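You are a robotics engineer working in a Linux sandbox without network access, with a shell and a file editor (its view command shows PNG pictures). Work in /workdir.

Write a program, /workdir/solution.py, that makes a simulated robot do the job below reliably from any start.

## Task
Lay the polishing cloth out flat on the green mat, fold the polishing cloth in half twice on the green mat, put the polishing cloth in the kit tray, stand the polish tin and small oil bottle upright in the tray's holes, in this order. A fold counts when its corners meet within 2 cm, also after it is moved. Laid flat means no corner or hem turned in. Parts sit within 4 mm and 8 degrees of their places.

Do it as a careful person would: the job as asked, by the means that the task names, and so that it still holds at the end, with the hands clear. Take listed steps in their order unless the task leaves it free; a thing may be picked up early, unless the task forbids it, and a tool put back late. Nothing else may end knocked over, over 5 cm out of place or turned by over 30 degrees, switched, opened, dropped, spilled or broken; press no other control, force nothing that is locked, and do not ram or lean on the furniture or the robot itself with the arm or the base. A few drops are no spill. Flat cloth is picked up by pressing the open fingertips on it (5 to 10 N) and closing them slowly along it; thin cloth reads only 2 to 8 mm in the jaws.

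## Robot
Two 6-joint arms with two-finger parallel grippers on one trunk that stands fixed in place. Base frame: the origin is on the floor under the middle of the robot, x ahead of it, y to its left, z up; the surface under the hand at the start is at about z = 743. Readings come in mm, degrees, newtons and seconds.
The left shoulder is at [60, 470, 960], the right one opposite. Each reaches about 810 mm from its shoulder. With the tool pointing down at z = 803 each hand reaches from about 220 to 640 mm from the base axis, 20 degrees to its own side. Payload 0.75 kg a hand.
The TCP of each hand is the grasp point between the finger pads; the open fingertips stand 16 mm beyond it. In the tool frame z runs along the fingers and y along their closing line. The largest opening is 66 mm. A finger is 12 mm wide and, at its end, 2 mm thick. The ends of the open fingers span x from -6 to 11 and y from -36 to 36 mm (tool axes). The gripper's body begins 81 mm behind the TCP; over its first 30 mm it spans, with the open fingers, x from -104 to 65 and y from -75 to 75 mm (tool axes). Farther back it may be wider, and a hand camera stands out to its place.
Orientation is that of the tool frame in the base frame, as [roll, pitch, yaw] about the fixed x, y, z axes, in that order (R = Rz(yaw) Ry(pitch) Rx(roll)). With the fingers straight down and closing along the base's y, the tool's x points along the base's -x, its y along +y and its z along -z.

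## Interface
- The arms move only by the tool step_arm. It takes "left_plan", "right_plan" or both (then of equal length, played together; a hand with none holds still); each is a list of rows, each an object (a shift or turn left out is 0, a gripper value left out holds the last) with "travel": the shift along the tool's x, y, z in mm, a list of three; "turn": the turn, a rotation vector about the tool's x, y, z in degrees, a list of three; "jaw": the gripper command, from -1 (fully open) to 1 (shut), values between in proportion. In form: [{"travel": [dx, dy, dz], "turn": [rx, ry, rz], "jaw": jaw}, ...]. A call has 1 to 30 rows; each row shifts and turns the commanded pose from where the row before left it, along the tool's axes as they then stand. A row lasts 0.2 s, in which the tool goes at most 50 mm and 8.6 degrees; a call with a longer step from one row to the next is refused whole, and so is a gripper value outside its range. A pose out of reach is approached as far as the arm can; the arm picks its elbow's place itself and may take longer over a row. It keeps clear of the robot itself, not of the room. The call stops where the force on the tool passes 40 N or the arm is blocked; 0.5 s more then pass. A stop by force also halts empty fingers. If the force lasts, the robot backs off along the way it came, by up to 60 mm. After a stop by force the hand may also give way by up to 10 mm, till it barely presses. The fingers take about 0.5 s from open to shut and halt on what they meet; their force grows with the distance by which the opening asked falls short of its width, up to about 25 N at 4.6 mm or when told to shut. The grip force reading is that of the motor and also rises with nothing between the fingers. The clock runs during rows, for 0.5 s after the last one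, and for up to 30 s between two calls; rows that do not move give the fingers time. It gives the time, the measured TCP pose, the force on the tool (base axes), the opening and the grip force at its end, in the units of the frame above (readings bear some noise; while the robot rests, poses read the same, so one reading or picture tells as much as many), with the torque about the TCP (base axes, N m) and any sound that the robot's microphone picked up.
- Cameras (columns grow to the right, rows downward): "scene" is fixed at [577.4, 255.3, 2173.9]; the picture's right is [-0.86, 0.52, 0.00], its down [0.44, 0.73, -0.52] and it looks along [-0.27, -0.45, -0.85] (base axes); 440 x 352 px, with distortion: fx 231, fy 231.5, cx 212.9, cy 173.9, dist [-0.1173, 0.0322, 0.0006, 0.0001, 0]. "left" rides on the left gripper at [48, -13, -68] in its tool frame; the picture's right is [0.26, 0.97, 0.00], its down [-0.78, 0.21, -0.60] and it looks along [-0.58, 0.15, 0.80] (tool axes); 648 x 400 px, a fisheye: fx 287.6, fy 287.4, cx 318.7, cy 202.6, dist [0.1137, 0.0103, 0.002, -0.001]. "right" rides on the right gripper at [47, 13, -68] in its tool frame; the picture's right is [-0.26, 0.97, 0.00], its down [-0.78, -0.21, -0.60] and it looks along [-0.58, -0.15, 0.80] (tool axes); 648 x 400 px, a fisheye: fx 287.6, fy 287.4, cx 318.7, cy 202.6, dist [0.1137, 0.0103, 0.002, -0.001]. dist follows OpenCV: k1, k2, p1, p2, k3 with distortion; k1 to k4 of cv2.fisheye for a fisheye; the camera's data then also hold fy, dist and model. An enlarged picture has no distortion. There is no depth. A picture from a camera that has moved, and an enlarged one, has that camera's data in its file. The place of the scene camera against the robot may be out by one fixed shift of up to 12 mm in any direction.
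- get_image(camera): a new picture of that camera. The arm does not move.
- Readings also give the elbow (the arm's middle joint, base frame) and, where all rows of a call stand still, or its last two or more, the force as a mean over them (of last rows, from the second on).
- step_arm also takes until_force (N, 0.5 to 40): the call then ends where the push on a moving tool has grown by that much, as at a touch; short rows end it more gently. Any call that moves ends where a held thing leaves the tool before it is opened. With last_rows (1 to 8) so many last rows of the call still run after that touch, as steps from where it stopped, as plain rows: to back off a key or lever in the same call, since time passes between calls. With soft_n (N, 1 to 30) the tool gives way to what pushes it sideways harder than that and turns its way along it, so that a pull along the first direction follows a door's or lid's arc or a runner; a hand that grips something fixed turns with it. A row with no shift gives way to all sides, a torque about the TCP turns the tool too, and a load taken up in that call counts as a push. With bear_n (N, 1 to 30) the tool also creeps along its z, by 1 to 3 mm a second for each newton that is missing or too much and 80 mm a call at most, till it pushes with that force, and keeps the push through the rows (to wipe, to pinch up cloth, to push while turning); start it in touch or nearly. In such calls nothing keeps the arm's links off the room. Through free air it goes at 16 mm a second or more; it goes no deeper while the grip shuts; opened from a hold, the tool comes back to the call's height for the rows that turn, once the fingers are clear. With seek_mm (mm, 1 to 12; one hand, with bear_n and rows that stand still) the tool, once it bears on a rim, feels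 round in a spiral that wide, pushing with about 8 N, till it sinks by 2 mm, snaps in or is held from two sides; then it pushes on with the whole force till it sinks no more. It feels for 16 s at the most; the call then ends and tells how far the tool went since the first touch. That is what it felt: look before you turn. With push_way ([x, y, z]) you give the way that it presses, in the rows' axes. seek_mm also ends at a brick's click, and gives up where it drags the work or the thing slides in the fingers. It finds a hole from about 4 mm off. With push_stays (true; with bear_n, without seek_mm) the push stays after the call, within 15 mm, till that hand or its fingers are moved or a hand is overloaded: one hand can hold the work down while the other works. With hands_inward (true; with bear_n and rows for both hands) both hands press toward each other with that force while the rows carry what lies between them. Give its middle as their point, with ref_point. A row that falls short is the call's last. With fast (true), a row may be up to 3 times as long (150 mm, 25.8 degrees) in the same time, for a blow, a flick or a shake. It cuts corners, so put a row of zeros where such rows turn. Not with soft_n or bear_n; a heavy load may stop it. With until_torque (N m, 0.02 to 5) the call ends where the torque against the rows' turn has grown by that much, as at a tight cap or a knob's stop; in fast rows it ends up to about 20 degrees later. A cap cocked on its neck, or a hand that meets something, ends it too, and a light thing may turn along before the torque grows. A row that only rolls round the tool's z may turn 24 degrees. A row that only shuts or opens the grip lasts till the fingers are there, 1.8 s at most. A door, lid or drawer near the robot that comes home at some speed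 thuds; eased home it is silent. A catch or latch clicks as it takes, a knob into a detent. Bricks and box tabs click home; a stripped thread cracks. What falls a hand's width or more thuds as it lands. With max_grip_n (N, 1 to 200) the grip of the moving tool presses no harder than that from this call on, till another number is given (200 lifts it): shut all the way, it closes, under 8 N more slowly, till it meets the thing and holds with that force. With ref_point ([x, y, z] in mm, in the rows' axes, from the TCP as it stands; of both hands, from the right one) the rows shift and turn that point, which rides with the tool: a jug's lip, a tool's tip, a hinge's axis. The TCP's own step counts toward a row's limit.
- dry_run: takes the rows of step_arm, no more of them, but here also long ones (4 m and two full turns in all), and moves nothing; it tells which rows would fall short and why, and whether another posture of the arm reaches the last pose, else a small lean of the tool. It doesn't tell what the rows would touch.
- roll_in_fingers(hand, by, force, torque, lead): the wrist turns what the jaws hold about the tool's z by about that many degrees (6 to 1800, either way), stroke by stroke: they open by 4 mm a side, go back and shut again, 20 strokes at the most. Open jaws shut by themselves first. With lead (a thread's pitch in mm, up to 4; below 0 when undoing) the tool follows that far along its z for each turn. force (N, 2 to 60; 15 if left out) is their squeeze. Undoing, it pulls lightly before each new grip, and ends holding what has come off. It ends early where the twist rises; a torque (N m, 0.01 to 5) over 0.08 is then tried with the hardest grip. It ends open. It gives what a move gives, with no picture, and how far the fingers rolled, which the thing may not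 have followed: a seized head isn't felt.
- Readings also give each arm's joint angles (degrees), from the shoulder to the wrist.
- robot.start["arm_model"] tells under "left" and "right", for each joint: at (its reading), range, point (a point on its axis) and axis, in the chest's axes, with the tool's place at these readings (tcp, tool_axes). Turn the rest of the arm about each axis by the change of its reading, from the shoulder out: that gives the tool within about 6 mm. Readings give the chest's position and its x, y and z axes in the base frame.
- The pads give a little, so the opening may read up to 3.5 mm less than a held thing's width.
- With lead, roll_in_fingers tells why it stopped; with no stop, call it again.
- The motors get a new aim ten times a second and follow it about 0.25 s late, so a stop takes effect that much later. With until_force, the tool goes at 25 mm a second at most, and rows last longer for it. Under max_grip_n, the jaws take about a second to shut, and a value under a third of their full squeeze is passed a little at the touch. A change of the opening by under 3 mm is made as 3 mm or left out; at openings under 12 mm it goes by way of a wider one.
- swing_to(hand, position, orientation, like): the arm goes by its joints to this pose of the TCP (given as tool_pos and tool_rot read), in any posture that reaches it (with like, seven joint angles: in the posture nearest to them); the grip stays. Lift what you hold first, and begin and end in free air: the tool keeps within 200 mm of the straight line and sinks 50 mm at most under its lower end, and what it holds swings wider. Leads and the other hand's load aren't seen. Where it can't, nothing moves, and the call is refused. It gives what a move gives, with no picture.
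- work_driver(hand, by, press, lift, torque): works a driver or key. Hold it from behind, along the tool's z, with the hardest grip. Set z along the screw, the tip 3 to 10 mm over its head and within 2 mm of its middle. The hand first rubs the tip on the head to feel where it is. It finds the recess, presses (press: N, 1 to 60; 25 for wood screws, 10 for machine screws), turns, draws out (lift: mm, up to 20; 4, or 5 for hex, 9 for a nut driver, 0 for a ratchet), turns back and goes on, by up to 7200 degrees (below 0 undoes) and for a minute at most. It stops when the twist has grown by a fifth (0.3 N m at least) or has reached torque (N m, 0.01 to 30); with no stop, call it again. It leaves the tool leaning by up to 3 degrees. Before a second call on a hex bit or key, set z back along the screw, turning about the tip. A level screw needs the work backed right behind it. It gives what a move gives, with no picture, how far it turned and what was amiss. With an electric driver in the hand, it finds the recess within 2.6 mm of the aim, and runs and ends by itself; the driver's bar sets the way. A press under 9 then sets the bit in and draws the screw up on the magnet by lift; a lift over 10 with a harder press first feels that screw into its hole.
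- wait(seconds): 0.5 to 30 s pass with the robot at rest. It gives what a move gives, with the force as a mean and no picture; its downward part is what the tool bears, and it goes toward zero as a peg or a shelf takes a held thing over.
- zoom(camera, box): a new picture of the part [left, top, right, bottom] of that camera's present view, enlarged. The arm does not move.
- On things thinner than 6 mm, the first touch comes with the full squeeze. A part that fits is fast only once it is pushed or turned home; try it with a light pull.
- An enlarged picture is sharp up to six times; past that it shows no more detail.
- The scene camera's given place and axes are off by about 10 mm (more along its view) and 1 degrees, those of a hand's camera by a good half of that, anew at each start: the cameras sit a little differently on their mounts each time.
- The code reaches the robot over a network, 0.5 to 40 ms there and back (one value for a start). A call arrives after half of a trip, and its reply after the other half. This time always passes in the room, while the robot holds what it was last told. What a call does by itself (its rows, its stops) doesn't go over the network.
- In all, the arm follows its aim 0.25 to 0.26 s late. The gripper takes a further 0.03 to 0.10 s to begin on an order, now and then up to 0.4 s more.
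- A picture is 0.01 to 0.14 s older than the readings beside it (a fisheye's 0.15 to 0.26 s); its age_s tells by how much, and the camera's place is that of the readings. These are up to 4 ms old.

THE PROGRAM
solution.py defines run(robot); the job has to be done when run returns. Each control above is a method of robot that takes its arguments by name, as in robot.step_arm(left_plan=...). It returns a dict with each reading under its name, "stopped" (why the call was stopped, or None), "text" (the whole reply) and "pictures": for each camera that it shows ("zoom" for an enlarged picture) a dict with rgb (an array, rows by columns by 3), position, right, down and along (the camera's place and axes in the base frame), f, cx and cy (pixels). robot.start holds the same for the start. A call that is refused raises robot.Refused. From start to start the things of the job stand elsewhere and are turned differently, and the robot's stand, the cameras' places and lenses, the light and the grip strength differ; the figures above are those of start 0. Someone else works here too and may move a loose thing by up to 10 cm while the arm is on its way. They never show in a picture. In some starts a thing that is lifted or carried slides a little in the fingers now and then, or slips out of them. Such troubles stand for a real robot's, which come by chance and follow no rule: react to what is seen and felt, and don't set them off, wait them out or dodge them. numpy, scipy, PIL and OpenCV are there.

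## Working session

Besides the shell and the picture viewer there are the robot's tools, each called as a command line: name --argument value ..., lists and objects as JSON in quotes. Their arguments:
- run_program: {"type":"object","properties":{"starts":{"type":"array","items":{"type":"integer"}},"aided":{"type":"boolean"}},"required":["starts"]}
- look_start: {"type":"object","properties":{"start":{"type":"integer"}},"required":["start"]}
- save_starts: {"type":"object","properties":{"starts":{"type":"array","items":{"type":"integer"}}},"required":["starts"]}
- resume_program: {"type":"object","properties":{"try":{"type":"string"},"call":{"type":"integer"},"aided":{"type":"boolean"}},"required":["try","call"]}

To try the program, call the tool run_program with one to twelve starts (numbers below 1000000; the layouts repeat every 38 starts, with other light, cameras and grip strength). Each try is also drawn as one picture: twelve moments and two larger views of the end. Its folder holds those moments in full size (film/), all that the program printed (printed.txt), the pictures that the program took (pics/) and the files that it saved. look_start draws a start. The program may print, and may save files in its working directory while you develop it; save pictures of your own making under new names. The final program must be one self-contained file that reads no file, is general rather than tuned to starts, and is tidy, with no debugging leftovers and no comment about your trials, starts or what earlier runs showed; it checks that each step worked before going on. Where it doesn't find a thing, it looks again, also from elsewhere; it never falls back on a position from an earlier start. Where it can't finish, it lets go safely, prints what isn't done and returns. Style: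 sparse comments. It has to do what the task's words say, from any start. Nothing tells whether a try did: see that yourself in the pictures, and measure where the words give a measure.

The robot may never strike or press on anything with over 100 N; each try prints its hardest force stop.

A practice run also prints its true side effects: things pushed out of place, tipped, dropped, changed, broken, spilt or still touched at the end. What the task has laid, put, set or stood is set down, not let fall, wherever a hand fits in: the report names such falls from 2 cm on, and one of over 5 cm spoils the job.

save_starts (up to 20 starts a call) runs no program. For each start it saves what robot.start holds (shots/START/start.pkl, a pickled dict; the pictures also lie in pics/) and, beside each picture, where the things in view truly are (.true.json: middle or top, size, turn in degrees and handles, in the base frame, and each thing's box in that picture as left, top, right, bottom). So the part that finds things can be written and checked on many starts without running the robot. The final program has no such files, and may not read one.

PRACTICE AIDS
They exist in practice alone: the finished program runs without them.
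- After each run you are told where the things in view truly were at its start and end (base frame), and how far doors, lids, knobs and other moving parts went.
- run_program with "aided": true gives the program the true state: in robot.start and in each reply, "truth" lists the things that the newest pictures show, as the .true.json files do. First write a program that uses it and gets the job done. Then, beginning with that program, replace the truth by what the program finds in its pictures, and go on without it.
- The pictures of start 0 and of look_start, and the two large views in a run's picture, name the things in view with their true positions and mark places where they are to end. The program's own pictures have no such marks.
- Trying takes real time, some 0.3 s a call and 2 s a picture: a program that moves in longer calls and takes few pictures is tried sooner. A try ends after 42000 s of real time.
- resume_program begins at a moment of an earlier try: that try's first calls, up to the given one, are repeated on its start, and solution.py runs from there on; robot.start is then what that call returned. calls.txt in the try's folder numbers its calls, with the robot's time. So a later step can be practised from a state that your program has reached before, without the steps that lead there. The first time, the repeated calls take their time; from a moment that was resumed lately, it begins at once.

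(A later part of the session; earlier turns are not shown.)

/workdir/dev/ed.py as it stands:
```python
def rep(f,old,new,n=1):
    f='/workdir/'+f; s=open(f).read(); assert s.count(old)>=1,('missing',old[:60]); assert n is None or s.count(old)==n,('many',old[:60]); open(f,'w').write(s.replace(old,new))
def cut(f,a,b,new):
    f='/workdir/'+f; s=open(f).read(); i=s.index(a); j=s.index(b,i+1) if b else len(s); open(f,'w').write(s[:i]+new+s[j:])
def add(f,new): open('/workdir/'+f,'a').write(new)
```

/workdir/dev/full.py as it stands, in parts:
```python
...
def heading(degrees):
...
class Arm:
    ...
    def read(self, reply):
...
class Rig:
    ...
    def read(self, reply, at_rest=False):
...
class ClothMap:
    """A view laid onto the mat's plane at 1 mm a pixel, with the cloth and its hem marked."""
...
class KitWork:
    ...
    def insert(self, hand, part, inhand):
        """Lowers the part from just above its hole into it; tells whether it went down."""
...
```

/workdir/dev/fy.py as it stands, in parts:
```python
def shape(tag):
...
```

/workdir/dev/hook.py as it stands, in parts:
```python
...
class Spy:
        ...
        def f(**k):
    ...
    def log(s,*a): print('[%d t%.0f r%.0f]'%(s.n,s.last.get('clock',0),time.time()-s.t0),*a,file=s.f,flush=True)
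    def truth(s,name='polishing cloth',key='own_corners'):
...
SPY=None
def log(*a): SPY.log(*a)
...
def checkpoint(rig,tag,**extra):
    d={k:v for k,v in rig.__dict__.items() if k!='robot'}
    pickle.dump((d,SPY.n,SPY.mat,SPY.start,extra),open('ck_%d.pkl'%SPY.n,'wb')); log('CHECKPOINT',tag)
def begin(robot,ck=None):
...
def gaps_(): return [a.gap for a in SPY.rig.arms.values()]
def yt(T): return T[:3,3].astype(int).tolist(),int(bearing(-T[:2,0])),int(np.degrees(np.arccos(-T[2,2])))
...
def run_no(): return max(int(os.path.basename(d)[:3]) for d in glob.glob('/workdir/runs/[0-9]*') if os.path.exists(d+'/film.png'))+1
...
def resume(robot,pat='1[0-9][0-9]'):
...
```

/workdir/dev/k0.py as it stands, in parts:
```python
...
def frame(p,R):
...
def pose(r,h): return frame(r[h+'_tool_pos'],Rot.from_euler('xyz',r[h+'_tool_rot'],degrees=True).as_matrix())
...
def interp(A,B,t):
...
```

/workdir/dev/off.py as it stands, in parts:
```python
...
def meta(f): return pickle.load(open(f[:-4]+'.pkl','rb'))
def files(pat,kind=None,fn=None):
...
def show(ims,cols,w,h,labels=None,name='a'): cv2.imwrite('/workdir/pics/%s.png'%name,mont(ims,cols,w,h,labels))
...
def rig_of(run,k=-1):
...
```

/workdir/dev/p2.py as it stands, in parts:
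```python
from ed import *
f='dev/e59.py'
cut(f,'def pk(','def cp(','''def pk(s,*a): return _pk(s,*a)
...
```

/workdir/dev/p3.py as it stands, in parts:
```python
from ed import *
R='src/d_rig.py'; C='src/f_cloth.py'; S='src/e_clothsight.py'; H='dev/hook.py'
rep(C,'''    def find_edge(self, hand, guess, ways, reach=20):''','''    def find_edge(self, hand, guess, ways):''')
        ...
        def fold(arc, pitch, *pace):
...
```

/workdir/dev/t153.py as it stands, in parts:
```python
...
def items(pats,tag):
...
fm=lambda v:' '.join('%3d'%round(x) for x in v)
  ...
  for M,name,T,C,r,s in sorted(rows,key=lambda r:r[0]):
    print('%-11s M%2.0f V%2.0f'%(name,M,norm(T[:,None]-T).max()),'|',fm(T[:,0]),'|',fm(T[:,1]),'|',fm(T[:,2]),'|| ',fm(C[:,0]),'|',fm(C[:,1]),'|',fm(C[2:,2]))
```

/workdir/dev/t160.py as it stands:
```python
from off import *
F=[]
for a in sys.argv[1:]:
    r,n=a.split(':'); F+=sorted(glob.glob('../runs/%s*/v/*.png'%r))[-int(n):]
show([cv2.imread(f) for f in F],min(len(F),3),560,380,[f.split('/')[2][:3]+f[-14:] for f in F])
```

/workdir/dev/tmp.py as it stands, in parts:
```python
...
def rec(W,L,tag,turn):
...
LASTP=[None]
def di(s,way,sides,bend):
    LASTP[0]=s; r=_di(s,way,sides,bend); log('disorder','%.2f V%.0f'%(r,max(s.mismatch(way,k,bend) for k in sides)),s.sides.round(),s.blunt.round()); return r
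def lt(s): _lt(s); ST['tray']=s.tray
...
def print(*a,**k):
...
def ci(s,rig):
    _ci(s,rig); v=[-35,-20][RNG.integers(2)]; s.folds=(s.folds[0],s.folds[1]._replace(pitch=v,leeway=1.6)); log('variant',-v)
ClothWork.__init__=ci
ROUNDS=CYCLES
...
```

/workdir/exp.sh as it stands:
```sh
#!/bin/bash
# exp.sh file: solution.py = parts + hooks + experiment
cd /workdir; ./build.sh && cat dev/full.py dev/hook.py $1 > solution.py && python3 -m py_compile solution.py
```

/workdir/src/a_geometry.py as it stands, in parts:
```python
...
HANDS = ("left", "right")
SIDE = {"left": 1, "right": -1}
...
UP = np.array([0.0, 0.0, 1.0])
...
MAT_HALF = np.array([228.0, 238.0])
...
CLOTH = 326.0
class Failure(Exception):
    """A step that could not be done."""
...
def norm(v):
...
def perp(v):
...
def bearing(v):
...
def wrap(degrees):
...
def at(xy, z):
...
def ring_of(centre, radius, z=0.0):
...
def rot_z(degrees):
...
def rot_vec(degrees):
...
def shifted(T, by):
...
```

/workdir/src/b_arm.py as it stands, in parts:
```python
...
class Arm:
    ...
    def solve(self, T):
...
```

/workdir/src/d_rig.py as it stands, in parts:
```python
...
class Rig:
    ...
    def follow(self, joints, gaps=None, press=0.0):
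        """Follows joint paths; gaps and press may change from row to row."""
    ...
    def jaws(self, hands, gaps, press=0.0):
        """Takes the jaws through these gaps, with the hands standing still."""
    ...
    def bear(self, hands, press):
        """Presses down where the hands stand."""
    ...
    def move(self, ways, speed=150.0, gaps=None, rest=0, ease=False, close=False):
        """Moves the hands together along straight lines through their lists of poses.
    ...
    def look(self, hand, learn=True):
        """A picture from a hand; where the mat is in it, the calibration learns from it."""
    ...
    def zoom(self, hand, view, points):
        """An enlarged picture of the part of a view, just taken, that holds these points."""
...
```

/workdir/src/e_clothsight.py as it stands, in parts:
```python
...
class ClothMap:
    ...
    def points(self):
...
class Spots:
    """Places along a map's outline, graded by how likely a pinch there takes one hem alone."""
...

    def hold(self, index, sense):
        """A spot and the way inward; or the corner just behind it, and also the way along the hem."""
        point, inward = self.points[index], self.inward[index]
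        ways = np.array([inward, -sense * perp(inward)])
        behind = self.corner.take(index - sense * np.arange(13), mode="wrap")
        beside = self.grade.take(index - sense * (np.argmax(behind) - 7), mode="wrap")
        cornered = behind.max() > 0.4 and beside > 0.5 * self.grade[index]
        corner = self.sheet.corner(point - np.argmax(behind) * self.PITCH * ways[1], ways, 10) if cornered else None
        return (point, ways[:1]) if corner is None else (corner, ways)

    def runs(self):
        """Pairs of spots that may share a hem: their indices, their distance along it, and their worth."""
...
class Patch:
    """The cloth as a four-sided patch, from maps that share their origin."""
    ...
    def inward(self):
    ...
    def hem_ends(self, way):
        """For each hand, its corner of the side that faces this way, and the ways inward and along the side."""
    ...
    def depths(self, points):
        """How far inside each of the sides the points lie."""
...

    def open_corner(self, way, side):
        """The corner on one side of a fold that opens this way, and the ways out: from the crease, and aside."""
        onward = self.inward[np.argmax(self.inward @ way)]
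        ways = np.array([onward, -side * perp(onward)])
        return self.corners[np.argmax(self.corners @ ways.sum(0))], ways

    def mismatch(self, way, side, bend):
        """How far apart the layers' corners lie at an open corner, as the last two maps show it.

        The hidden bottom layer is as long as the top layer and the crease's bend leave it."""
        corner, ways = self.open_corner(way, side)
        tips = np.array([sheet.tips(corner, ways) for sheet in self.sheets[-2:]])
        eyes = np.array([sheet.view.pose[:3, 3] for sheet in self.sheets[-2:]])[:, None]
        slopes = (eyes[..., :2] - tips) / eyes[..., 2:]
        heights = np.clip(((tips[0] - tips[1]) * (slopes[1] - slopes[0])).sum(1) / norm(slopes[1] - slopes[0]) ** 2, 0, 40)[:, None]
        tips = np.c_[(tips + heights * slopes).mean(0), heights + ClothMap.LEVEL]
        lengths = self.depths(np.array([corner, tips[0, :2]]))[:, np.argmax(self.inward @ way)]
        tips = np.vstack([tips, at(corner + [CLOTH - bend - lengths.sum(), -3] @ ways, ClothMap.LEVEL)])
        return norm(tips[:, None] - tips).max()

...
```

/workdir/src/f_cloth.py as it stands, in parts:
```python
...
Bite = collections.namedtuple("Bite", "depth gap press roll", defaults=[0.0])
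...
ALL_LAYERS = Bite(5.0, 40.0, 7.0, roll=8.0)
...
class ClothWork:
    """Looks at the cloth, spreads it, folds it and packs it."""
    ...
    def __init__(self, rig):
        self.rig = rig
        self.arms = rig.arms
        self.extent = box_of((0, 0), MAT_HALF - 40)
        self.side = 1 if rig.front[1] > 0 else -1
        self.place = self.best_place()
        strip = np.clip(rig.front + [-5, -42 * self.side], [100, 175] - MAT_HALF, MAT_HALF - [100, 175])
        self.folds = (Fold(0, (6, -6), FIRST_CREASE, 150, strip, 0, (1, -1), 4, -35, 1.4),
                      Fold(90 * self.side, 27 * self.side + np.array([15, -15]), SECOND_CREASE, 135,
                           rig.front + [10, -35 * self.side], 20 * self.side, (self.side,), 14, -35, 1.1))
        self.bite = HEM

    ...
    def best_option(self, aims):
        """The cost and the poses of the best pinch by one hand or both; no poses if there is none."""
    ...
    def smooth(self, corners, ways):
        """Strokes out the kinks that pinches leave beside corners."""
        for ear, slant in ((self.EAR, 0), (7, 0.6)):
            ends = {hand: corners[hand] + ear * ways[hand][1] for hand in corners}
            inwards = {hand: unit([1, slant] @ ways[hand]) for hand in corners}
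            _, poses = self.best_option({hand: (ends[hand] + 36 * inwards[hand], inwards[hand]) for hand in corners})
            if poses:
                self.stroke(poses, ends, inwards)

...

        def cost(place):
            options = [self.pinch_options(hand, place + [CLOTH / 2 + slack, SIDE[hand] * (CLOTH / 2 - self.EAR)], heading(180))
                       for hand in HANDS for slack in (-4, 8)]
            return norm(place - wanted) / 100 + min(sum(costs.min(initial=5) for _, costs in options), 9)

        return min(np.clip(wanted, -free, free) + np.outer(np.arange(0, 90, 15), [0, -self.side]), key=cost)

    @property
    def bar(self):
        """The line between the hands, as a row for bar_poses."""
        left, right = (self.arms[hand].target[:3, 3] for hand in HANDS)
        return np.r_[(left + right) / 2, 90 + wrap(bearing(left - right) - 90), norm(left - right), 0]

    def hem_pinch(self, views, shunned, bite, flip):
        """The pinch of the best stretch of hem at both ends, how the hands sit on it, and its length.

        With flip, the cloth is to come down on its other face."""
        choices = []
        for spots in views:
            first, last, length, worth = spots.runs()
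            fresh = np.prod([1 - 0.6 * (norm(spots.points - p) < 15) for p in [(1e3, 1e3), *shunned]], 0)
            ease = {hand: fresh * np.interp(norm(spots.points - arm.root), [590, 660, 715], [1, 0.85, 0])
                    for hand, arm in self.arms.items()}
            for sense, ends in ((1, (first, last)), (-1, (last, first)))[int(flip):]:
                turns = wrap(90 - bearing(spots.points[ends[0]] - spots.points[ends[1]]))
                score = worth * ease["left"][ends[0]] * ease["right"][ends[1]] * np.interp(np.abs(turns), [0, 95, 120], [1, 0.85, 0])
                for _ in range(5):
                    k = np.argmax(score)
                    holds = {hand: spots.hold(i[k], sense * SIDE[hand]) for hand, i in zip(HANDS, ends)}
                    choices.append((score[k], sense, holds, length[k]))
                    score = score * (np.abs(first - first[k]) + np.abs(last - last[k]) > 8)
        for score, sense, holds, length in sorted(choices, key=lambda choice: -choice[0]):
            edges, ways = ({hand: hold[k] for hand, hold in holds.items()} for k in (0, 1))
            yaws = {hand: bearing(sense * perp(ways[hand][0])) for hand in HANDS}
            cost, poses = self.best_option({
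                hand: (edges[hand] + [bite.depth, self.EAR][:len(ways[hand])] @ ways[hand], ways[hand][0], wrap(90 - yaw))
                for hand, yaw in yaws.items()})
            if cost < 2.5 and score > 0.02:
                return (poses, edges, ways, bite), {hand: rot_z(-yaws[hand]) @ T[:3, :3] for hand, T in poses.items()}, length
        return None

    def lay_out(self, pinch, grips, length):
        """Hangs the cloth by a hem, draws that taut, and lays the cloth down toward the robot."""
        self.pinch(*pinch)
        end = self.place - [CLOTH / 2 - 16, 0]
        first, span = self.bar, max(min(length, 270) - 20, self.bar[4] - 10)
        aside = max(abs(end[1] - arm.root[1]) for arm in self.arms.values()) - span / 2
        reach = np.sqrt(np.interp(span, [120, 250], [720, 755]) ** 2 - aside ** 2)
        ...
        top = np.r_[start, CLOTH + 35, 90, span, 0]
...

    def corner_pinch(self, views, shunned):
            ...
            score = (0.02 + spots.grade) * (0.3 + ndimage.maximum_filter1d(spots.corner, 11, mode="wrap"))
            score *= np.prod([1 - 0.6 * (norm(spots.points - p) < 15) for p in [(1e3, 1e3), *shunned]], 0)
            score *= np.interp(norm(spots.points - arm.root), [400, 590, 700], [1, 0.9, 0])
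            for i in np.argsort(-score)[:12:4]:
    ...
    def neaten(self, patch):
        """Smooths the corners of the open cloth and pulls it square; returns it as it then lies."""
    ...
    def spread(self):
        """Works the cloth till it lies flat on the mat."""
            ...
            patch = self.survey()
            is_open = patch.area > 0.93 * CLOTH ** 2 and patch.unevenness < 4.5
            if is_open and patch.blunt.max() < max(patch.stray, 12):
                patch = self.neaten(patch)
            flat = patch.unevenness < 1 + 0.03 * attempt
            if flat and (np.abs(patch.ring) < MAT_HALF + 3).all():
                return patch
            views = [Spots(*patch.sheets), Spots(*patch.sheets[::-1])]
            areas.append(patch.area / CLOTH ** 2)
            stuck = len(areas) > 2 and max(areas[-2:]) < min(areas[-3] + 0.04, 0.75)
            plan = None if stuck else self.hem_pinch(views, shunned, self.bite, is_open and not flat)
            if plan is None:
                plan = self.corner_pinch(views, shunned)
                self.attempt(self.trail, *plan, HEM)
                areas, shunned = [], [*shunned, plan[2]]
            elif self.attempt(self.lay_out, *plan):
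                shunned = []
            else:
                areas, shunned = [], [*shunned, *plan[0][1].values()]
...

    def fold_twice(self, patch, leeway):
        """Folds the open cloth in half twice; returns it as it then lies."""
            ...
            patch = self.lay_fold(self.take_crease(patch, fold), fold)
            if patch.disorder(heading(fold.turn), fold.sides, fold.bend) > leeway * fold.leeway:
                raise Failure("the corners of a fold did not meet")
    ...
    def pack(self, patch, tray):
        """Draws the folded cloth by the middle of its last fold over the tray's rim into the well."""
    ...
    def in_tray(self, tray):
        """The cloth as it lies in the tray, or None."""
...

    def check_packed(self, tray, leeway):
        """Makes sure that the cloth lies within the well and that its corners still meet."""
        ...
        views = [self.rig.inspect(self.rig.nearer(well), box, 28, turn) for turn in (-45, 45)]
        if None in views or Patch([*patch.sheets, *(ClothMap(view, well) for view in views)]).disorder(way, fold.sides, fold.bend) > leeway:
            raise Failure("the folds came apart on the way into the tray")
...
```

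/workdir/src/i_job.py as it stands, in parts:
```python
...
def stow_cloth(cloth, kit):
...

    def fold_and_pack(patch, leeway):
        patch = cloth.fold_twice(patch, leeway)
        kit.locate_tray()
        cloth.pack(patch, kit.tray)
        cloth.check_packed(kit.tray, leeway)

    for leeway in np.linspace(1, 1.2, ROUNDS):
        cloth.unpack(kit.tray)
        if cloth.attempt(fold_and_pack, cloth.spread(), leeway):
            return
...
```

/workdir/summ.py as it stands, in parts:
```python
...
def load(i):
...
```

```bash
cd /workdir/dev && cat t153.py | head -20; sed -n '/    def tips/,/^class Spots/p' ../src/e_clothsight.py; cat > t165.py <<'E'
from t153 import *
import full
_n=full.norm; last=[None]
def n_(v):
    if np.shape(v)==(4,4,3): last[0]=v[:,3]
    return _n(v)
full.norm=n_
ims=[];lab=[]
for name,P,C,side,x in items(sys.argv[1:],'packed'):
    if len(P.sheets)<3: continue
    run,n=name.split(':'); f=[f for f in files(run.replace('_','_start'),'zoom') if int(f.split('/')[-1][:4])<=int(n)][-1]; v=load(f); C=truth(v)
    m=P.mismatch(heading(90),side,14); T=last[0]; c,_=P.open_corner(heading(90),side); P1=Patch(P.sheets[:1])
    print('%-11s M%2.0f V%2.0f'%(name,_n(C[:,None]-C).max(),m),fm(P.sides),'b',fm(P.blunt),'|y',fm(T[:3,1]),'|x',fm(T[:3,0]),'|z',fm(T[:3,2]),'|| y',fm(C[:,1]-c[1]),'|x',fm(C[:,0]-c[0]),'|z',fm(C[:,2]))
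    ims+=[s.view.rgb[...,::-1] for s in P.sheets]; lab+=[name]*3
show(ims,6,300,250,lab)
E
python3 t165.py 158 165
```

```text
from off import *
import re,ast
def items(pats,tag):
    for pat in pats:
      for f in sorted(glob.glob('../runs/%s_*/log.txt'%pat)):
        last=None
        for l in open(f):
            m=re.match(r'\[(\d+) t\d+ r\d+\] (\w+) ?(.*)',l)
            if not m: continue
            T=re.search(r'\[\[.*\]\]',m[3])
            if m[2]=='patch' and T: last=np.array(ast.literal_eval(T[0]),float)
            if m[2]=='CHECKPOINT' and m[3].strip()==tag:
                try: d=pickle.load(open(f[:-7]+'ck_%s.pkl'%m[1],'rb'))
                except Exception as e: continue
                A=d[0]['arms']; side=1 if (A['left'].root+A['right'].root)[1]>0 else -1
                if d[4].get('P') is not None: yield f.split('/')[2].replace('start','')+':'+m[1],d[4]['P'],last,side,d[4]
fm=lambda v:' '.join('%3d'%round(x) for x in v)
if __name__=='__main__':
  rows=[]
  for name,P,C,side,x in items(sys.argv[1:],'packet'):
    def tips(self, guess, ways):
        """Where layers end near a guess, in a corner that points out along two ways.

        Gives the top layer's corner, then the outermost points of all layers along either way."""
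        labels, _ = ndimage.label(shrink(self.cloth & (self.hem < 0.5), 1))
        top = grow(labels == 1 + np.argmax(np.bincount(labels.ravel(), minlength=2)[1:]), 1)
        tips = []
        for mask, mix, hem in ((top, (1, 1), 5.5), (self.cloth, (3, 1), -1.5), (self.cloth, (1, 3), -1.5)):
            points, way = np.argwhere(mask) + self.origin, unit(mix @ ways)
            points = points[norm(points - guess) < 55]
            if not len(points):
                raise Failure("the cloth's corners were not seen")
            tips.append(points[points @ way > (points @ way).max() - 1.2].mean(0) + hem * way)
        return np.array(tips)


class Spots:Traceback (most recent call last):
  File "/workdir/dev/t165.py", line 15, in <module>
    show(ims,6,300,250,lab)
    ~~~~^^^^^^^^^^^^^^^^^^^
  File "/workdir/dev/off.py", line 18, in show
    def show(ims,cols,w,h,labels=None,name='a'): cv2.imwrite('/workdir/pics/%s.png'%name,mont(ims,cols,w,h,labels))
                                                 ~~~~~~~~~~~^^^^^^^^^^^^^^^^^^^^^^^^^^^^^^^^^^^^^^^^^^^^^^^^^^^^^^^
cv2.error: OpenCV(4.12.0) /io/opencv/modules/imgcodecs/src/loadsave.cpp:1146: error: (-215:Assertion failed) !_img.empty() in function 'imwrite'
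```

View /workdir/pics/a.png

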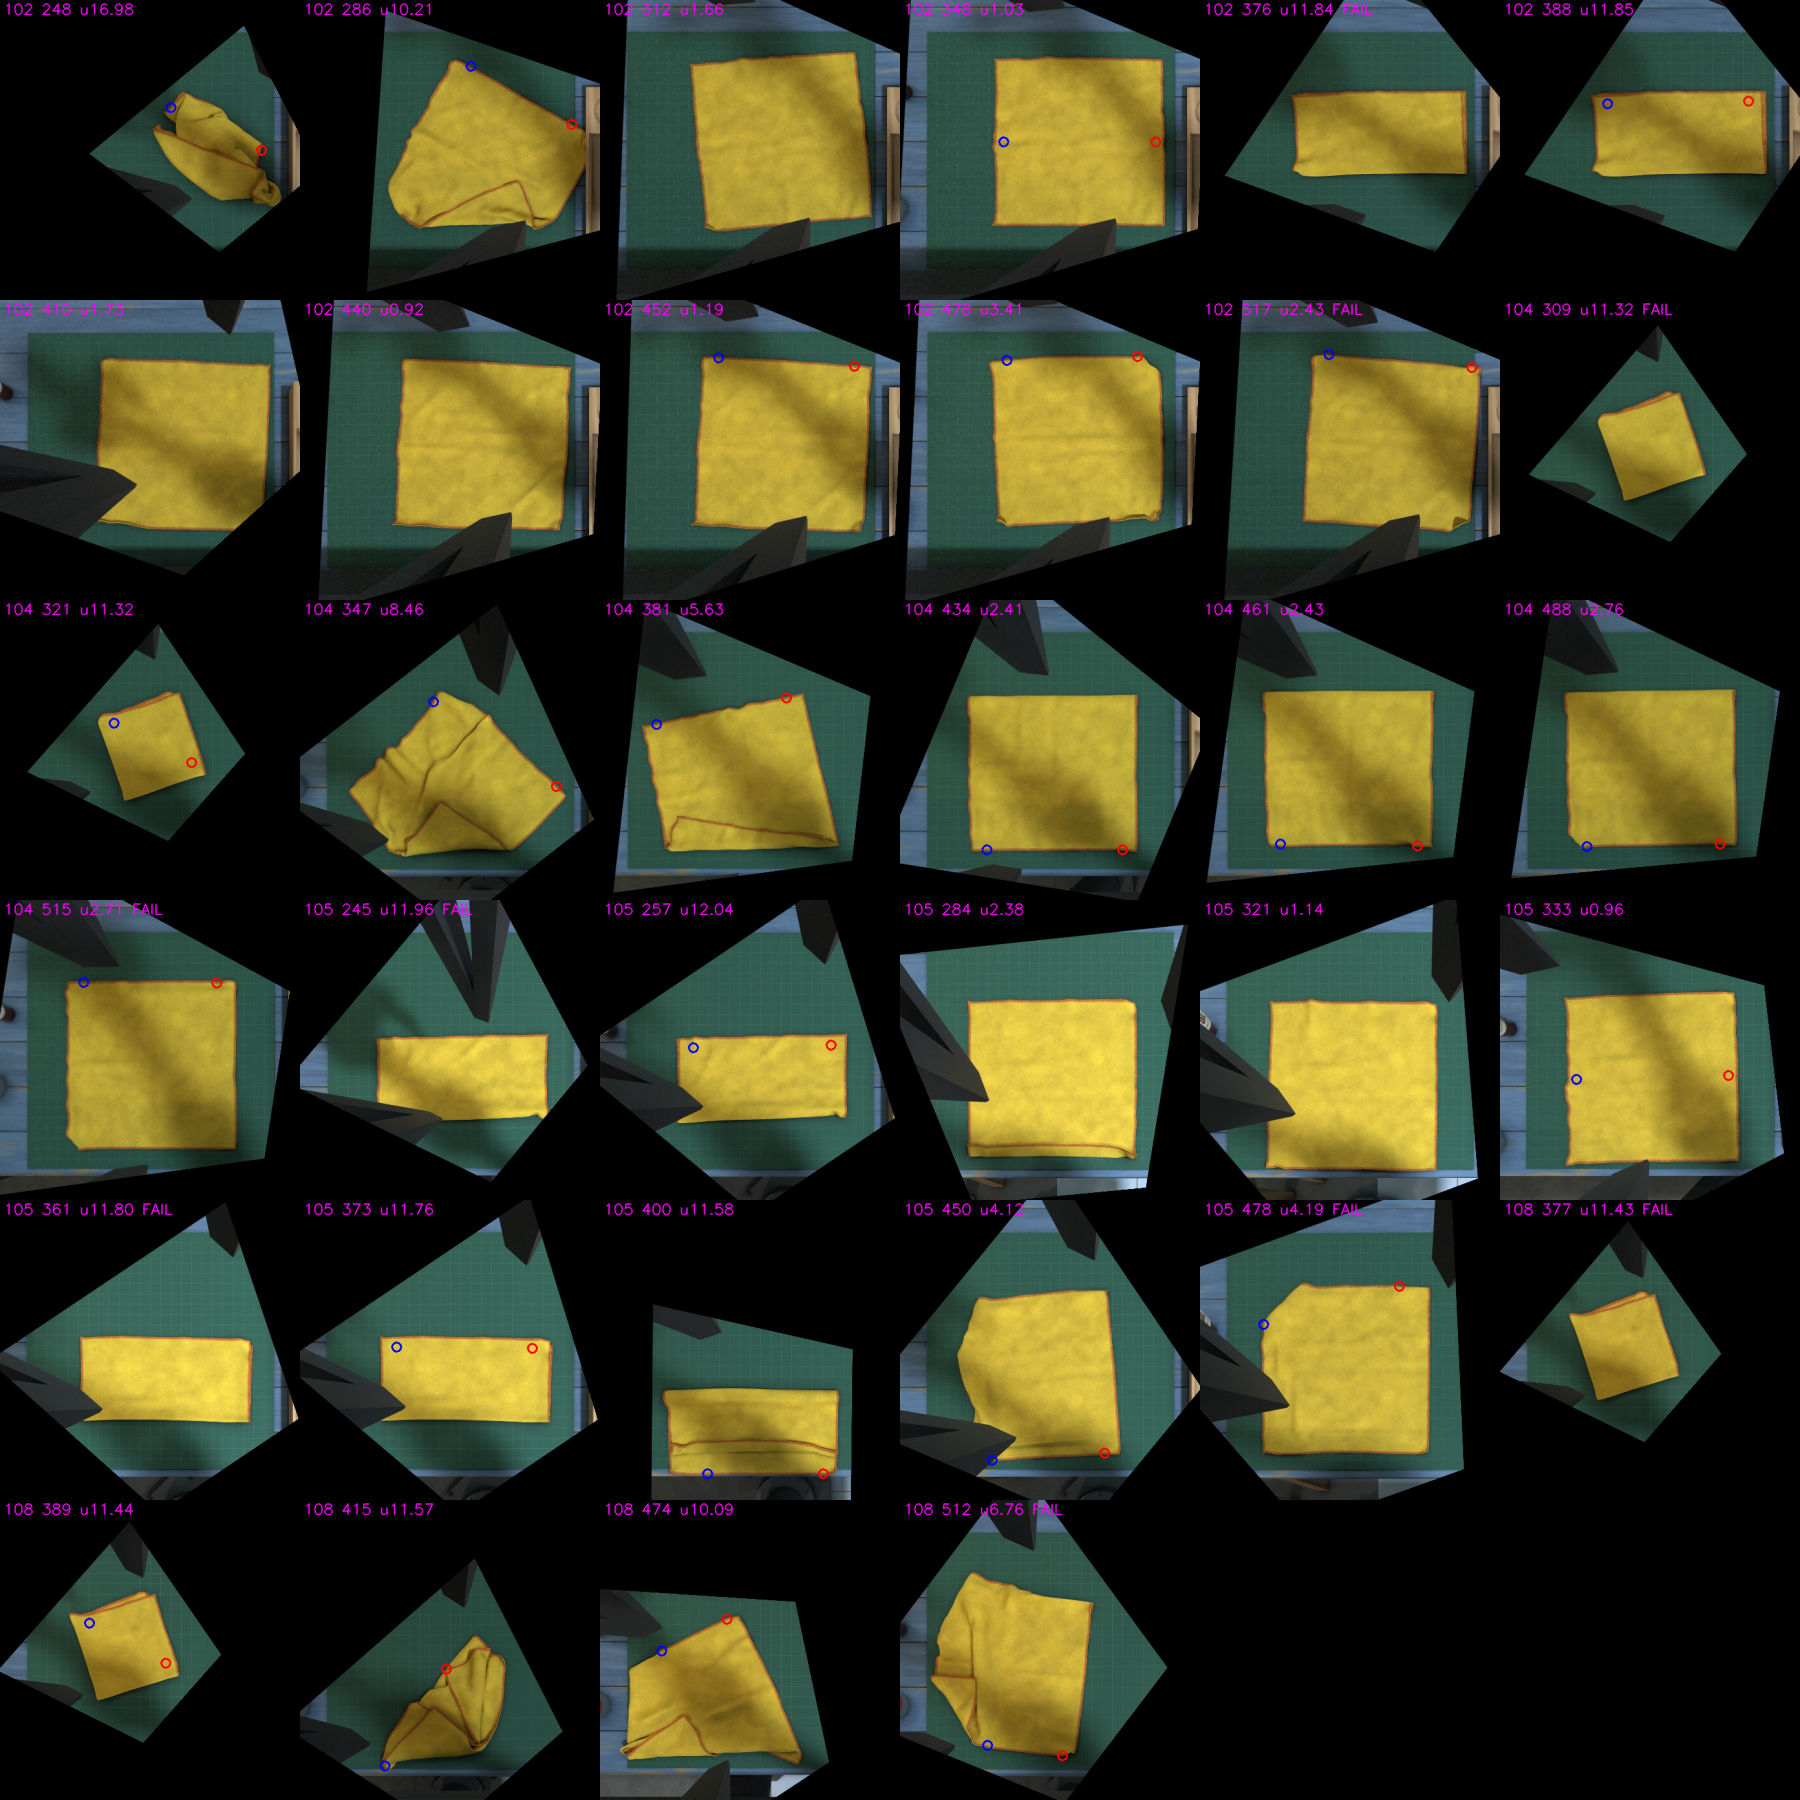

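```bash
cd /workdir/dev && ls -la ../runs/165_start111/ck_* | cut -c25-; cat > t165.py <<'E'
from t153 import *
import full
_n=full.norm; last=[None]
def n_(v):
    if np.shape(v)==(4,4,3): last[0]=v[:,3]
    return _n(v)
full.norm=n_
def trays(R):
  for r in R:
    for f in sorted(glob.glob('../runs/%s*/log.txt'%r)):
        run=f.split('/')[2]
        for n in re.findall(r'\[(\d+) t\d+ r\d+\] CHECKPOINT packed',open(f).read()):
            F=[x for x in sorted(glob.glob(f[:-7]+'v/*.pkl')) if int(n)-16<int(x.split('/')[-1][:4])<=int(n) and meta(x)['kind']=='zoom'][-3:]
            if len(F)==3:
                V=[load(x) for x in F]; C=truth(V[-1]); yield run[:3]+'_'+run[9:]+':'+n,[ClothMap(v,np.array([-79,-385.])) for v in V],C,1 if V[0].meta['mat'][1]<0 else -1
if __name__=='__main__':
  ims=[];lab=[]
  for name,S,C,side in trays(sys.argv[1:]):
    P=Patch(S); m=P.mismatch(heading(90),side,14); T=last[0]; c,_=P.open_corner(heading(90),side); C=C[np.argsort(C[:,2])]
    print('%-11s M%2.0f V%2.0f'%(name,_n(C[:,None]-C).max(),m),fm(P.sides),'b%.0f'%P.blunt.max(),'|y',fm(T[:3,1]),'|x',fm(T[:3,0]),'|z',fm(T[:3,2]+2),'|| y',fm(C[:,1]-c[1]),'|x',fm(C[:,0]-c[0]),'|z',fm(C[:,2]))
    ims+=[s.view.rgb[...,::-1] for s in P.sheets]; lab+=[name]*3
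  show(ims,6,300,250,lab)
E
python3 t165.py 158 165
```

```text
 30214972 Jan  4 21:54 ../runs/165_start111/ck_120.pkl
 30212156 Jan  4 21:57 ../runs/165_start111/ck_145.pkl
 30210270 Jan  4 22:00 ../runs/165_start111/ck_188.pkl
158_100:252 M21 V23 162 172 169 162 b10 |y  -4  11  -3 |x  -3 -14  -3 |z  16   2  17 || y -16  -8  -3 -17 |x  -6  -6 -15  -6 |z   3   3   4  17
158_101:358 M16 V20 161 163 167 167 b9 |y -10   4  -4 |x  -4   5  -2 |z  15   4   7 || y -10  -4  -1 -14 |x   1   2   2  -3 |z   3   8  10  17
158_101:626 M21 V24 163 164 173 171 b11 |y  -9   4  -8 |x  -4  14  -5 |z  13   6  11 || y -13  -8  -5 -17 |x  11  12  13  -4 |z   3   5  10  12
158_102:205 M21 V25 161 165 181 173 b13 |y  -4  11  -4 |x   5  22   4 |z   9   2   9 || y -11  -5  -3 -17 |x  18  18  21   6 |z   3   4   4   9
158_109:250 M18 V20 167 175 171 166 b9 |y   5  18   4 |x   2  -7   1 |z   9   7   9 || y -10  -3 -15   0 |x  -7  -7   0 -10 |z   3   5   7   9
158_109:575 M17 V24 167 170 163 171 b5 |y  21  23  18 |x   0  -2  -2 |z  12   2  13 || y  -4 -15  -4   0 |x  -2   2  -1  -5 |z   4   5   7   7
165_111:227 M14 V27 164 172 167 170 b5 |y  24  25  25 |x  -2  -2  -2 |z  11   9  12 || y -12  -5  -4  -3 |x  -1  -1  -4  -4 |z   3   4   5  13
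165_113:252 M14 V17 164 172 165 163 b5 |y   7  17   6 |x   0  -4   2 |z  11   6   5 || y -13  -7  -2 -12 |x   3  -3  -5  -2 |z   3   5   6   9
```

```bash
cd /workdir/dev && cat > p1.py <<'E'
from ed import *
f='src/e_clothsight.py'
rep(f,'''        The hidden bottom layer is as long as the top layer and the crease's bend leave it."""''','''        Where the length in the crease's bend is known, that and the top layer give the hidden bottom layer's."""''')
cut(f,'        lengths = self.depths(np.array([corner, tips',None,'''        if bend:
            lengths = self.depths(np.array([corner, tips[0, :2]]))[:, np.argmax(self.inward @ way)]
            tips = np.vstack([tips, at(corner + [CLOTH - bend - lengths.sum(), -3] @ ways, ClothMap.LEVEL)])
        return norm(tips[:, None] - tips).max()

    def disorder(self, way, sides, bend=None):
        """How far apart a fold's corners lie, by what shows of them and by the shape of the whole."""
        excess = self.sides - np.where(self.sides > 0.75 * CLOTH, CLOTH + 1, CLOTH / 2 + 3)
        return max(1.6 * np.ptp([0, *excess]), 1.6 * self.blunt.max(), *(self.mismatch(way, side, bend) for side in sides))
''')
f='src/f_cloth.py'
rep(f,'4, -35, 1.4),','4, -35, 4),')
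rep(f,'14, -35, 1.1))','14, -35, 0))')
rep(f,'def fold_twice(self, patch, leeway):','def fold_twice(self, patch, limit):')
rep(f,'> leeway * fold.leeway:','> limit + fold.leeway:')
rep(f,'def check_packed(self, tray, leeway):','def check_packed(self, tray, limit):')
rep(f,'.disorder(way, fold.sides, fold.bend) > leeway:','.disorder(way, fold.sides) > limit + 1:')
rep(f,'(ends[hand] + 36 * inwards[hand], inwards[hand])','(ends[hand] + 56 * inwards[hand], inwards[hand])')
# hem pinch split
cut(f,'    def hem_pinch(','    def lay_out(','''    @staticmethod
    def hem_holds(views, eases, flip):
        """Stretches of hem to take at both ends, the best first: their sense, the hands' holds, and their length.

        With flip, the cloth is to come down on its other face."""
        choices = []
        for spots, ease in zip(views, eases):
            first, last, length, worth = spots.runs()
            for sense, ends in ((1, (first, last)), (-1, (last, first)))[int(flip):]:
                turns = wrap(90 - bearing(spots.points[ends[0]] - spots.points[ends[1]]))
                score = worth * ease["left"][ends[0]] * ease["right"][ends[1]] * np.interp(np.abs(turns), [0, 95, 120], [1, 0.85, 0])
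                for _ in range(5):
                    k = np.argmax(score)
                    holds = {hand: spots.hold(i[k], sense * SIDE[hand]) for hand, i in zip(HANDS, ends)}
                    choices.append((score[k], sense, holds, length[k]))
                    score = score * (np.abs(first - first[k]) + np.abs(last - last[k]) > 8)
        return [choice[1:] for choice in sorted(choices, key=lambda choice: -choice[0]) if choice[0] > 0.02]

    def hem_pinch(self, choices, bite):
        """The pinch of the first stretch of hem that is within reach, how the hands sit on it, and its length."""
        for sense, holds, length in choices:
            edges, ways = ({hand: hold[k] for hand, hold in holds.items()} for k in (0, 1))
            yaws = {hand: bearing(sense * perp(ways[hand][0])) for hand in HANDS}
            cost, poses = self.best_option({
                hand: (edges[hand] + [bite.depth, self.EAR][:len(ways[hand])] @ ways[hand], ways[hand][0], wrap(90 - yaw))
                for hand, yaw in yaws.items()})
            if cost < 2.5:
                return (poses, edges, ways, bite), {hand: rot_z(-yaws[hand]) @ T[:3, :3] for hand, T in poses.items()}, length
        return None

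''')
rep(f,'''    @staticmethod
    def hem_holds(views, eases, flip):''','''    def hem_holds(self, views, shunned, flip):''')
rep(f,'''        for spots, ease in zip(views, eases):
            first, last, length, worth = spots.runs()
''','''        for spots in views:
            first, last, length, worth = spots.runs()
            ease = {hand: spots.fresh(shunned) * np.interp(norm(spots.points - arm.root), [590, 660, 715], [1, 0.85, 0])
                    for hand, arm in self.arms.items()}
''')
rep(f,'''            score *= np.prod([1 - 0.6 * (norm(spots.points - p) < 15) for p in [(1e3, 1e3), *shunned]], 0)
            score *= np.interp(''','''            score *= spots.fresh(shunned) * np.interp(''')
rep('src/e_clothsight.py','''    def hold(self, index, sense):''','''    def fresh(self, shunned):
        """Weights that are low near these points."""
        return np.prod([1 - 0.6 * (norm(self.points - point) < 15) for point in shunned], 0)

    def hold(self, index, sense):''')
cut(f,'            is_open = patch.area','            if plan is None:','''            is_open = patch.area > 0.93 * CLOTH ** 2 and patch.unevenness < 4.5
            if is_open and patch.blunt.max() < max(patch.stray, 12) and not patch.turned_under:
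                patch = self.neaten(patch)
            flat = patch.unevenness < min(1 + 0.06 * attempt, 1.3)
            if flat and (np.abs(patch.ring) < MAT_HALF + 3).all():
                return patch
            views = [Spots(*patch.sheets), Spots(*patch.sheets[::-1])]
            choices = self.hem_holds(views, shunned, False)
            if patch.turned_under:
                corners, ways = patch.hem_ends(heading(0))
                choices.insert(0, (-1, {hand: (corners[hand], ways[hand]) for hand in HANDS}, CLOTH - 2 * self.EAR))
            elif is_open and not flat:
                choices = self.hem_holds(views, shunned, True) + choices
            areas.append(patch.area / CLOTH ** 2)
            stuck = len(areas) > 2 and max(areas[-2:]) < min(areas[-3] + 0.04, 0.75)
            plan = None if stuck else self.hem_pinch(choices, self.bite)
''')
rep('src/e_clothsight.py','''    def open_corner(self''','''    @property
    def turned_under(self):
        """Whether the cloth lies open but for a hem that has gone under it from end to end."""
        return self.area > 0.8 * CLOTH ** 2 and self.hemmed.min() < 0.3 and max(self.ragged, self.stray) < 20

    def open_corner(self''')
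f='src/i_job.py'
rep(f,'fold_and_pack(patch, leeway)','fold_and_pack(patch, limit)')
rep(f,'fold_twice(patch, leeway)','fold_twice(patch, limit)')
rep(f,'check_packed(kit.tray, leeway)','check_packed(kit.tray, limit)')
rep(f,'''    for leeway in np.linspace(1, 1.2, ROUNDS):''','''    # the corners' distance is seen to a few millimetres, and later rounds get the benefit of that doubt
    for limit in np.linspace(20, 23, ROUNDS):''')
rep(f,'cloth.spread(), leeway)','cloth.spread(), limit)')
for f in ('dev/e54.py','dev/e59.py'):
    rep(f,'def di(s,way,sides,bend):','def di(s,way,sides,bend=None):'); rep(f,"'%.2f V%.0f'","'%.0f V%.0f'")
rep('dev/e59.py','leeway=1.6','leeway=7')
rep('dev/hook.py',"    pickle.dump((d,SPY.n,SPY.mat,SPY.start,extra)","    if tag=='packed': extra.pop('P',None)\n    pickle.dump((d,SPY.n,SPY.mat,SPY.start,extra)")
E
python3 p1.py && cat > e55.py <<'E'
def pack_rec(W,P,tray):
    f=W.folds[1]; _p,_r=W.pinch,W.release
    def p(poses,edges,ways,bite):
        _p(poses,edges,ways,bite); rec(W,W.L,'lift',f.turn); print(gaps_()); h='right'; W.rig.zoom(h,W.rig.look(h,False),ring_of(W.arms[h].pose[:3,3],45,15))
    def r(*a): _r(*a); rec(W,W.L,'tray',90)
    _b=W.rig.bear
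    def b(*a): _b(*a); h='right'; T=W.arms[h].pose; print('roll %.1f'%np.degrees(T[2,1]),T[:3,3]); W.rig.look(h,False)
    W.pinch,W.release,W.rig.bear=p,r,b
    try: W.pack(P,tray)
    finally: del W.pinch,W.release,W.rig.bear
PLAN={}
@guarded
def run(robot):
    global SNAP,ALL_LAYERS
    SNAP=False; ALL_LAYERS=Bite(*PLAN.get(run_no(),ALL_LAYERS)); print(ALL_LAYERS)
    rig=resume(robot); W=ClothWork(rig); W.L=SPY.extra['L']; P=SPY.extra['P']; f=W.folds[1]; tray=SPY.extra['tray']
    rec(W,W.L,'end',f.turn)
    pack_rec(W,P,tray); W.in_tray(tray)
E
cd .. && cat dev/x53.py dev/e55.py > dev/tmp.py; ./exp.sh dev/tmp.py; cd dev; cat > t166.py <<'E'
from off import *
for name,n in (('165_start114',142),('158_start104',434),('158_start104',488),('158_start105',284),('165_start114',101)):
    F=[f for f in sorted(glob.glob('../runs/%s/v/*.pkl'%name)) if int(f.split('/')[-1][:4])<=n][-2:]; V=[load(f) for f in F]; c=truth(V[0]).mean(0)
    P=Patch([ClothMap(v,c) for v in V]); print(name,n,P.turned_under,P.area/CLOTH**2,P.hemmed,P.ragged,P.stray)
    if P.turned_under and '104' in name:
        rig=rig_of(name); W=ClothWork(rig); W.survey=lambda:P
        def stop(step,*a): print(step.__name__,{h:(T[:3,3],yt(T)) for h,T in a[0][0].items()},{h:yt(R) for h,R in a[1].items()}); raise KeyError
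        W.attempt=stop
        try: W.spread()
        except KeyError: pass
E
python3 t166.py
```

```text
165_start114 142 True 0.9163216530543115 [1.   0.03 1.   1.  ] 4.418881886841714 5.073247843367734
158_start104 434 True 0.9240750498701494 [1.   0.04 1.   1.  ] 3.2573694531462296 5.890490830877588
lay_out {'left': (array([103.36, 127.03,   2.85]), (-79, 17)), 'right': (array([ 104.47, -135.82,    1.63]), (90, 6))} {'left': (-169, 17), 'right': (0, 6)}
158_start104 488 True 0.9273683616244496 [1.   0.03 0.97 0.96] 11.37069244247969 6.437658383418858
lay_out {'left': (array([112.45, 132.84,   2.85]), (-78, 17)), 'right': (array([ 115.35, -131.51,    2.25]), (90, 12))} {'left': (-169, 17), 'right': (0, 12)}
158_start105 284 False 0.9321013210884865 [1.   1.   1.   0.05] 6.512236393865141 24.346538488277883
165_start114 101 False 0.8884414166886221 [1.   1.   1.   0.06] 3.378612525912578 35.18165756709102
```

resume_program --try "165_start115" --call 228 --aided true

```text
start 115: the program ran to its end; ended at 387 s after 27 calls; force stops 0; side effects: none; picture: runs/166_start115/film.png
truly, at the start (base frame, mm): polishing cloth middle [370.0, 15.0, 760.0], its own corners [[332.0, 121.0, 744.0], [368.0, 17.0, 744.0], [432.0, -127.0, 744.0], [307.0, 67.0, 744.0]], 27% lying open; green mat top [393.0, 81.0, 743.0], turned -90.0 degrees; kit tray top [314.0, -304.0, 745.0], turned -90.0 degrees; polish tin middle [350.0, 391.0, 754.0], turned -119.0 degrees; small oil bottle middle [595.0, 387.0, 777.0], turned -56.0 degrees; kit tray middle [353.0, -304.0, 755.0], turned -90.0 degrees
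truly, at the end (base frame, mm): polishing cloth middle [323.0, -299.0, 749.0], its own corners [[247.0, -219.0, 746.0], [246.0, -232.0, 751.0], [250.0, -209.0, 749.0], [253.0, -212.0, 747.0]], 26% lying open; green mat top [393.0, 81.0, 743.0], turned -90.0 degrees; kit tray top [314.0, -304.0, 745.0], turned -90.0 degrees; polish tin middle [350.0, 391.0, 754.0], turned -119.0 degrees; small oil bottle middle [595.0, 387.0, 777.0], turned -56.0 degrees; kit tray middle [353.0, -304.0, 755.0], turned -90.0 degrees; teal dowel middle [302.0, -649.0, 783.0], turned -90.0 degrees; teal dowel middle [340.0, -649.0, 783.0], turned -90.0 degrees; teal dowel middle [378.0, -649.0, 783.0], turned -90.0 degrees; teal dowel middle [416.0, -649.0, 783.0], turned -90.0 degrees; dowel holder middle [378.0, -649.0, 751.0], turned -90.0 degrees
Bite(depth=5.0, gap=40.0, press=7.0, roll=8.0)
end    -3   2   5  -3 |   3  -5  -1   3 |   1   2   4   6 M10 
roll -8.0 [  0.9 -39.    3.3]
lift    2   6   8 -16 |   3  -6  -2   5 |   1   2   4   6 M24 
[66.0, 1.8]
tray   -1   6   9 -14 |   2  -4  -1   3 |   3   4   6   8 M23
```

```bash
cd /workdir/dev && python3 t160.py 166:6; grep -E "jaws|STOP|find" ../runs/166*/log.txt | cut -c1-150
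```

```text
[234 t358 r6] find_edge ('right', array([-1. ,  0.7]))
[241 t367 r69] jaws [('r', array([-3. ,  0.5,  0.4]), array([-2., -0., -1.]), 6.3, 13.1)]
```

View /workdir/pics/a.png

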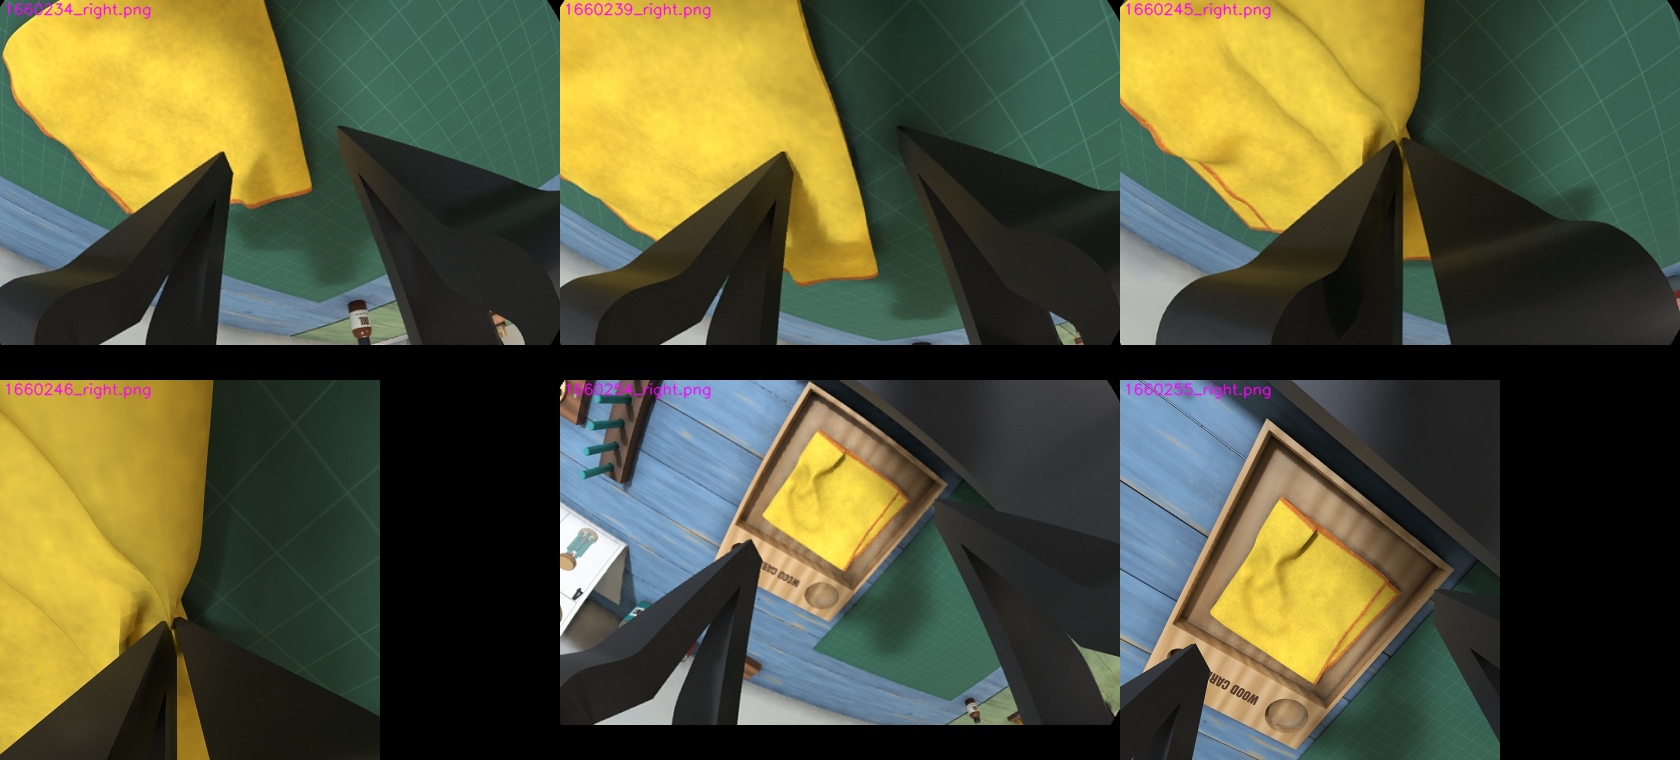

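```bash
cd /workdir/dev && cat > e60.py <<'E'
# bite, stride share, final roll
PLAN={167:((5,40,7,8),.4,8)}
@guarded
def run(robot):
    global SNAP,ALL_LAYERS
    SNAP=False; V=PLAN[run_no()]; print(V); ALL_LAYERS=Bite(*V[0])
    rig=resume(robot); W=ClothWork(rig); W.L=SPY.extra['L']; P=SPY.extra['P']; f=W.folds[1]; tray=SPY.extra['tray']; h='right'; arm=W.arms[h]
    C0=SPY.truth()[W.L]; side=np.argmax(P.inward[:,0]); e,inw=P.middles[side],P.inward[side]
    def note(tag):
        rig.zoom(h,rig.look(h,False),ring_of(arm.pose[:3,3],40,5)); D=SPY.truth()[W.L]-C0; m=(arm.pose[:2,3]-e)@inw
        print(tag,'outer %.0f inner %.0f z%.1f'%(m-arm.gap/2,m+arm.gap/2,arm.pose[2,3]),fm(D[:,:2]@inw),arm.gap,arm.force.round())
    def scoop(poses,ways,gap,press):
        T=poses[h]; share=np.arange(1,13)/12; stride=at(V[1]*gap*inw,0)
        def pose(k):
            r=(V[0][3]-V[2])*np.interp(k,[.35,.7],[0,1]); return frame(T[:3,3]+k*stride,rot_vec(at(r*perp(inw),0))@T[:3,:3])
        rig.move(poses,30,close=True); rig.bear(poses,press); note('down'); G=gap*(1-share[1::2].repeat(2))
        for a,b in ((0,6),(6,8),(8,10),(10,12)):
            rig.follow({h:arm.solve(np.array([pose(k) for k in share[a:b]]))},{h:G[a:b]},press); note(b)
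        rig.jaws(poses,[0]*4,[press]*3+[0]); rig.move({h:shifted(pose(1),20*UP)},60,close=True); note('lift'); raise Failure('done')
    W.scoop=scoop; W.pack(P,tray)
E
cd .. && cat dev/x53.py dev/e60.py > dev/tmp.py; ./exp.sh dev/tmp.py; cat > dev/t160.py <<'E'
from off import *
F=[]
for a in sys.argv[1:]:
    r,n=a.split(':'); F+=[f[:-3]+'png' for f in files(r+'*','zoom')][-int(n):]
show([cv2.imread(f) for f in F],min(len(F),3),420,380,[f.split('/')[2][:3]+f[-14:] for f in F])
E
```

```text
(no output)
```

resume_program --try "165_start115" --call 228 --aided true

```text
start 115: the program ran to its end; ended at 376 s after 32 calls; force stops 0; side effects: care cloth is still touched; picture: runs/167_start115/film.png
truly, at the start (base frame, mm): polishing cloth middle [370.0, 15.0, 760.0], its own corners [[332.0, 121.0, 744.0], [368.0, 17.0, 744.0], [432.0, -127.0, 744.0], [307.0, 67.0, 744.0]], 27% lying open; green mat top [393.0, 81.0, 743.0], turned -90.0 degrees; kit tray top [314.0, -304.0, 745.0], turned -90.0 degrees; polish tin middle [350.0, 391.0, 754.0], turned -119.0 degrees; small oil bottle middle [595.0, 387.0, 777.0], turned -56.0 degrees; kit tray middle [353.0, -304.0, 755.0], turned -90.0 degrees
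truly, at the end (base frame, mm): polishing cloth middle [457.0, -7.0, 751.0], its own corners [[568.0, 8.0, 744.0], [550.0, 17.0, 750.0], [572.0, 2.0, 747.0], [569.0, -1.0, 745.0]], 24% lying open; green mat top [393.0, 81.0, 743.0], turned -90.0 degrees; kit tray top [314.0, -304.0, 745.0], turned -90.0 degrees; polish tin middle [350.0, 391.0, 754.0], turned -119.0 degrees; small oil bottle middle [595.0, 387.0, 777.0], turned -56.0 degrees; kit tray middle [353.0, -304.0, 755.0], turned -90.0 degrees
((5, 40, 7, 8), 0.4, 8)
down outer -18 inner 22 z3.3   0   0   0   0 39.8 [ 4.  8. 12.]
6 outer -2 inner 18 z2.1   2   1   1  -1 19.9 [-4. -4.  4.]
8 outer 3 inner 17 z2.2   2   1   1  -1 13.9 [ 5. 12.  5.]
10 outer 6 inner 14 z3.1   3   1   1 -17 7.6 [-2. -0.  4.]
12 outer 10 inner 17 z3.1   4   3   3 -15 7.6 [ 4. 10.  3.]
lift outer 20 inner 21 z29.1   7   6   5 -13 1.1 [ 1.  3. -4.]
EXC Failure('done')
```

```bash
cd /workdir/dev && python3 t160.py 167:6
```

```text
(no output)
```

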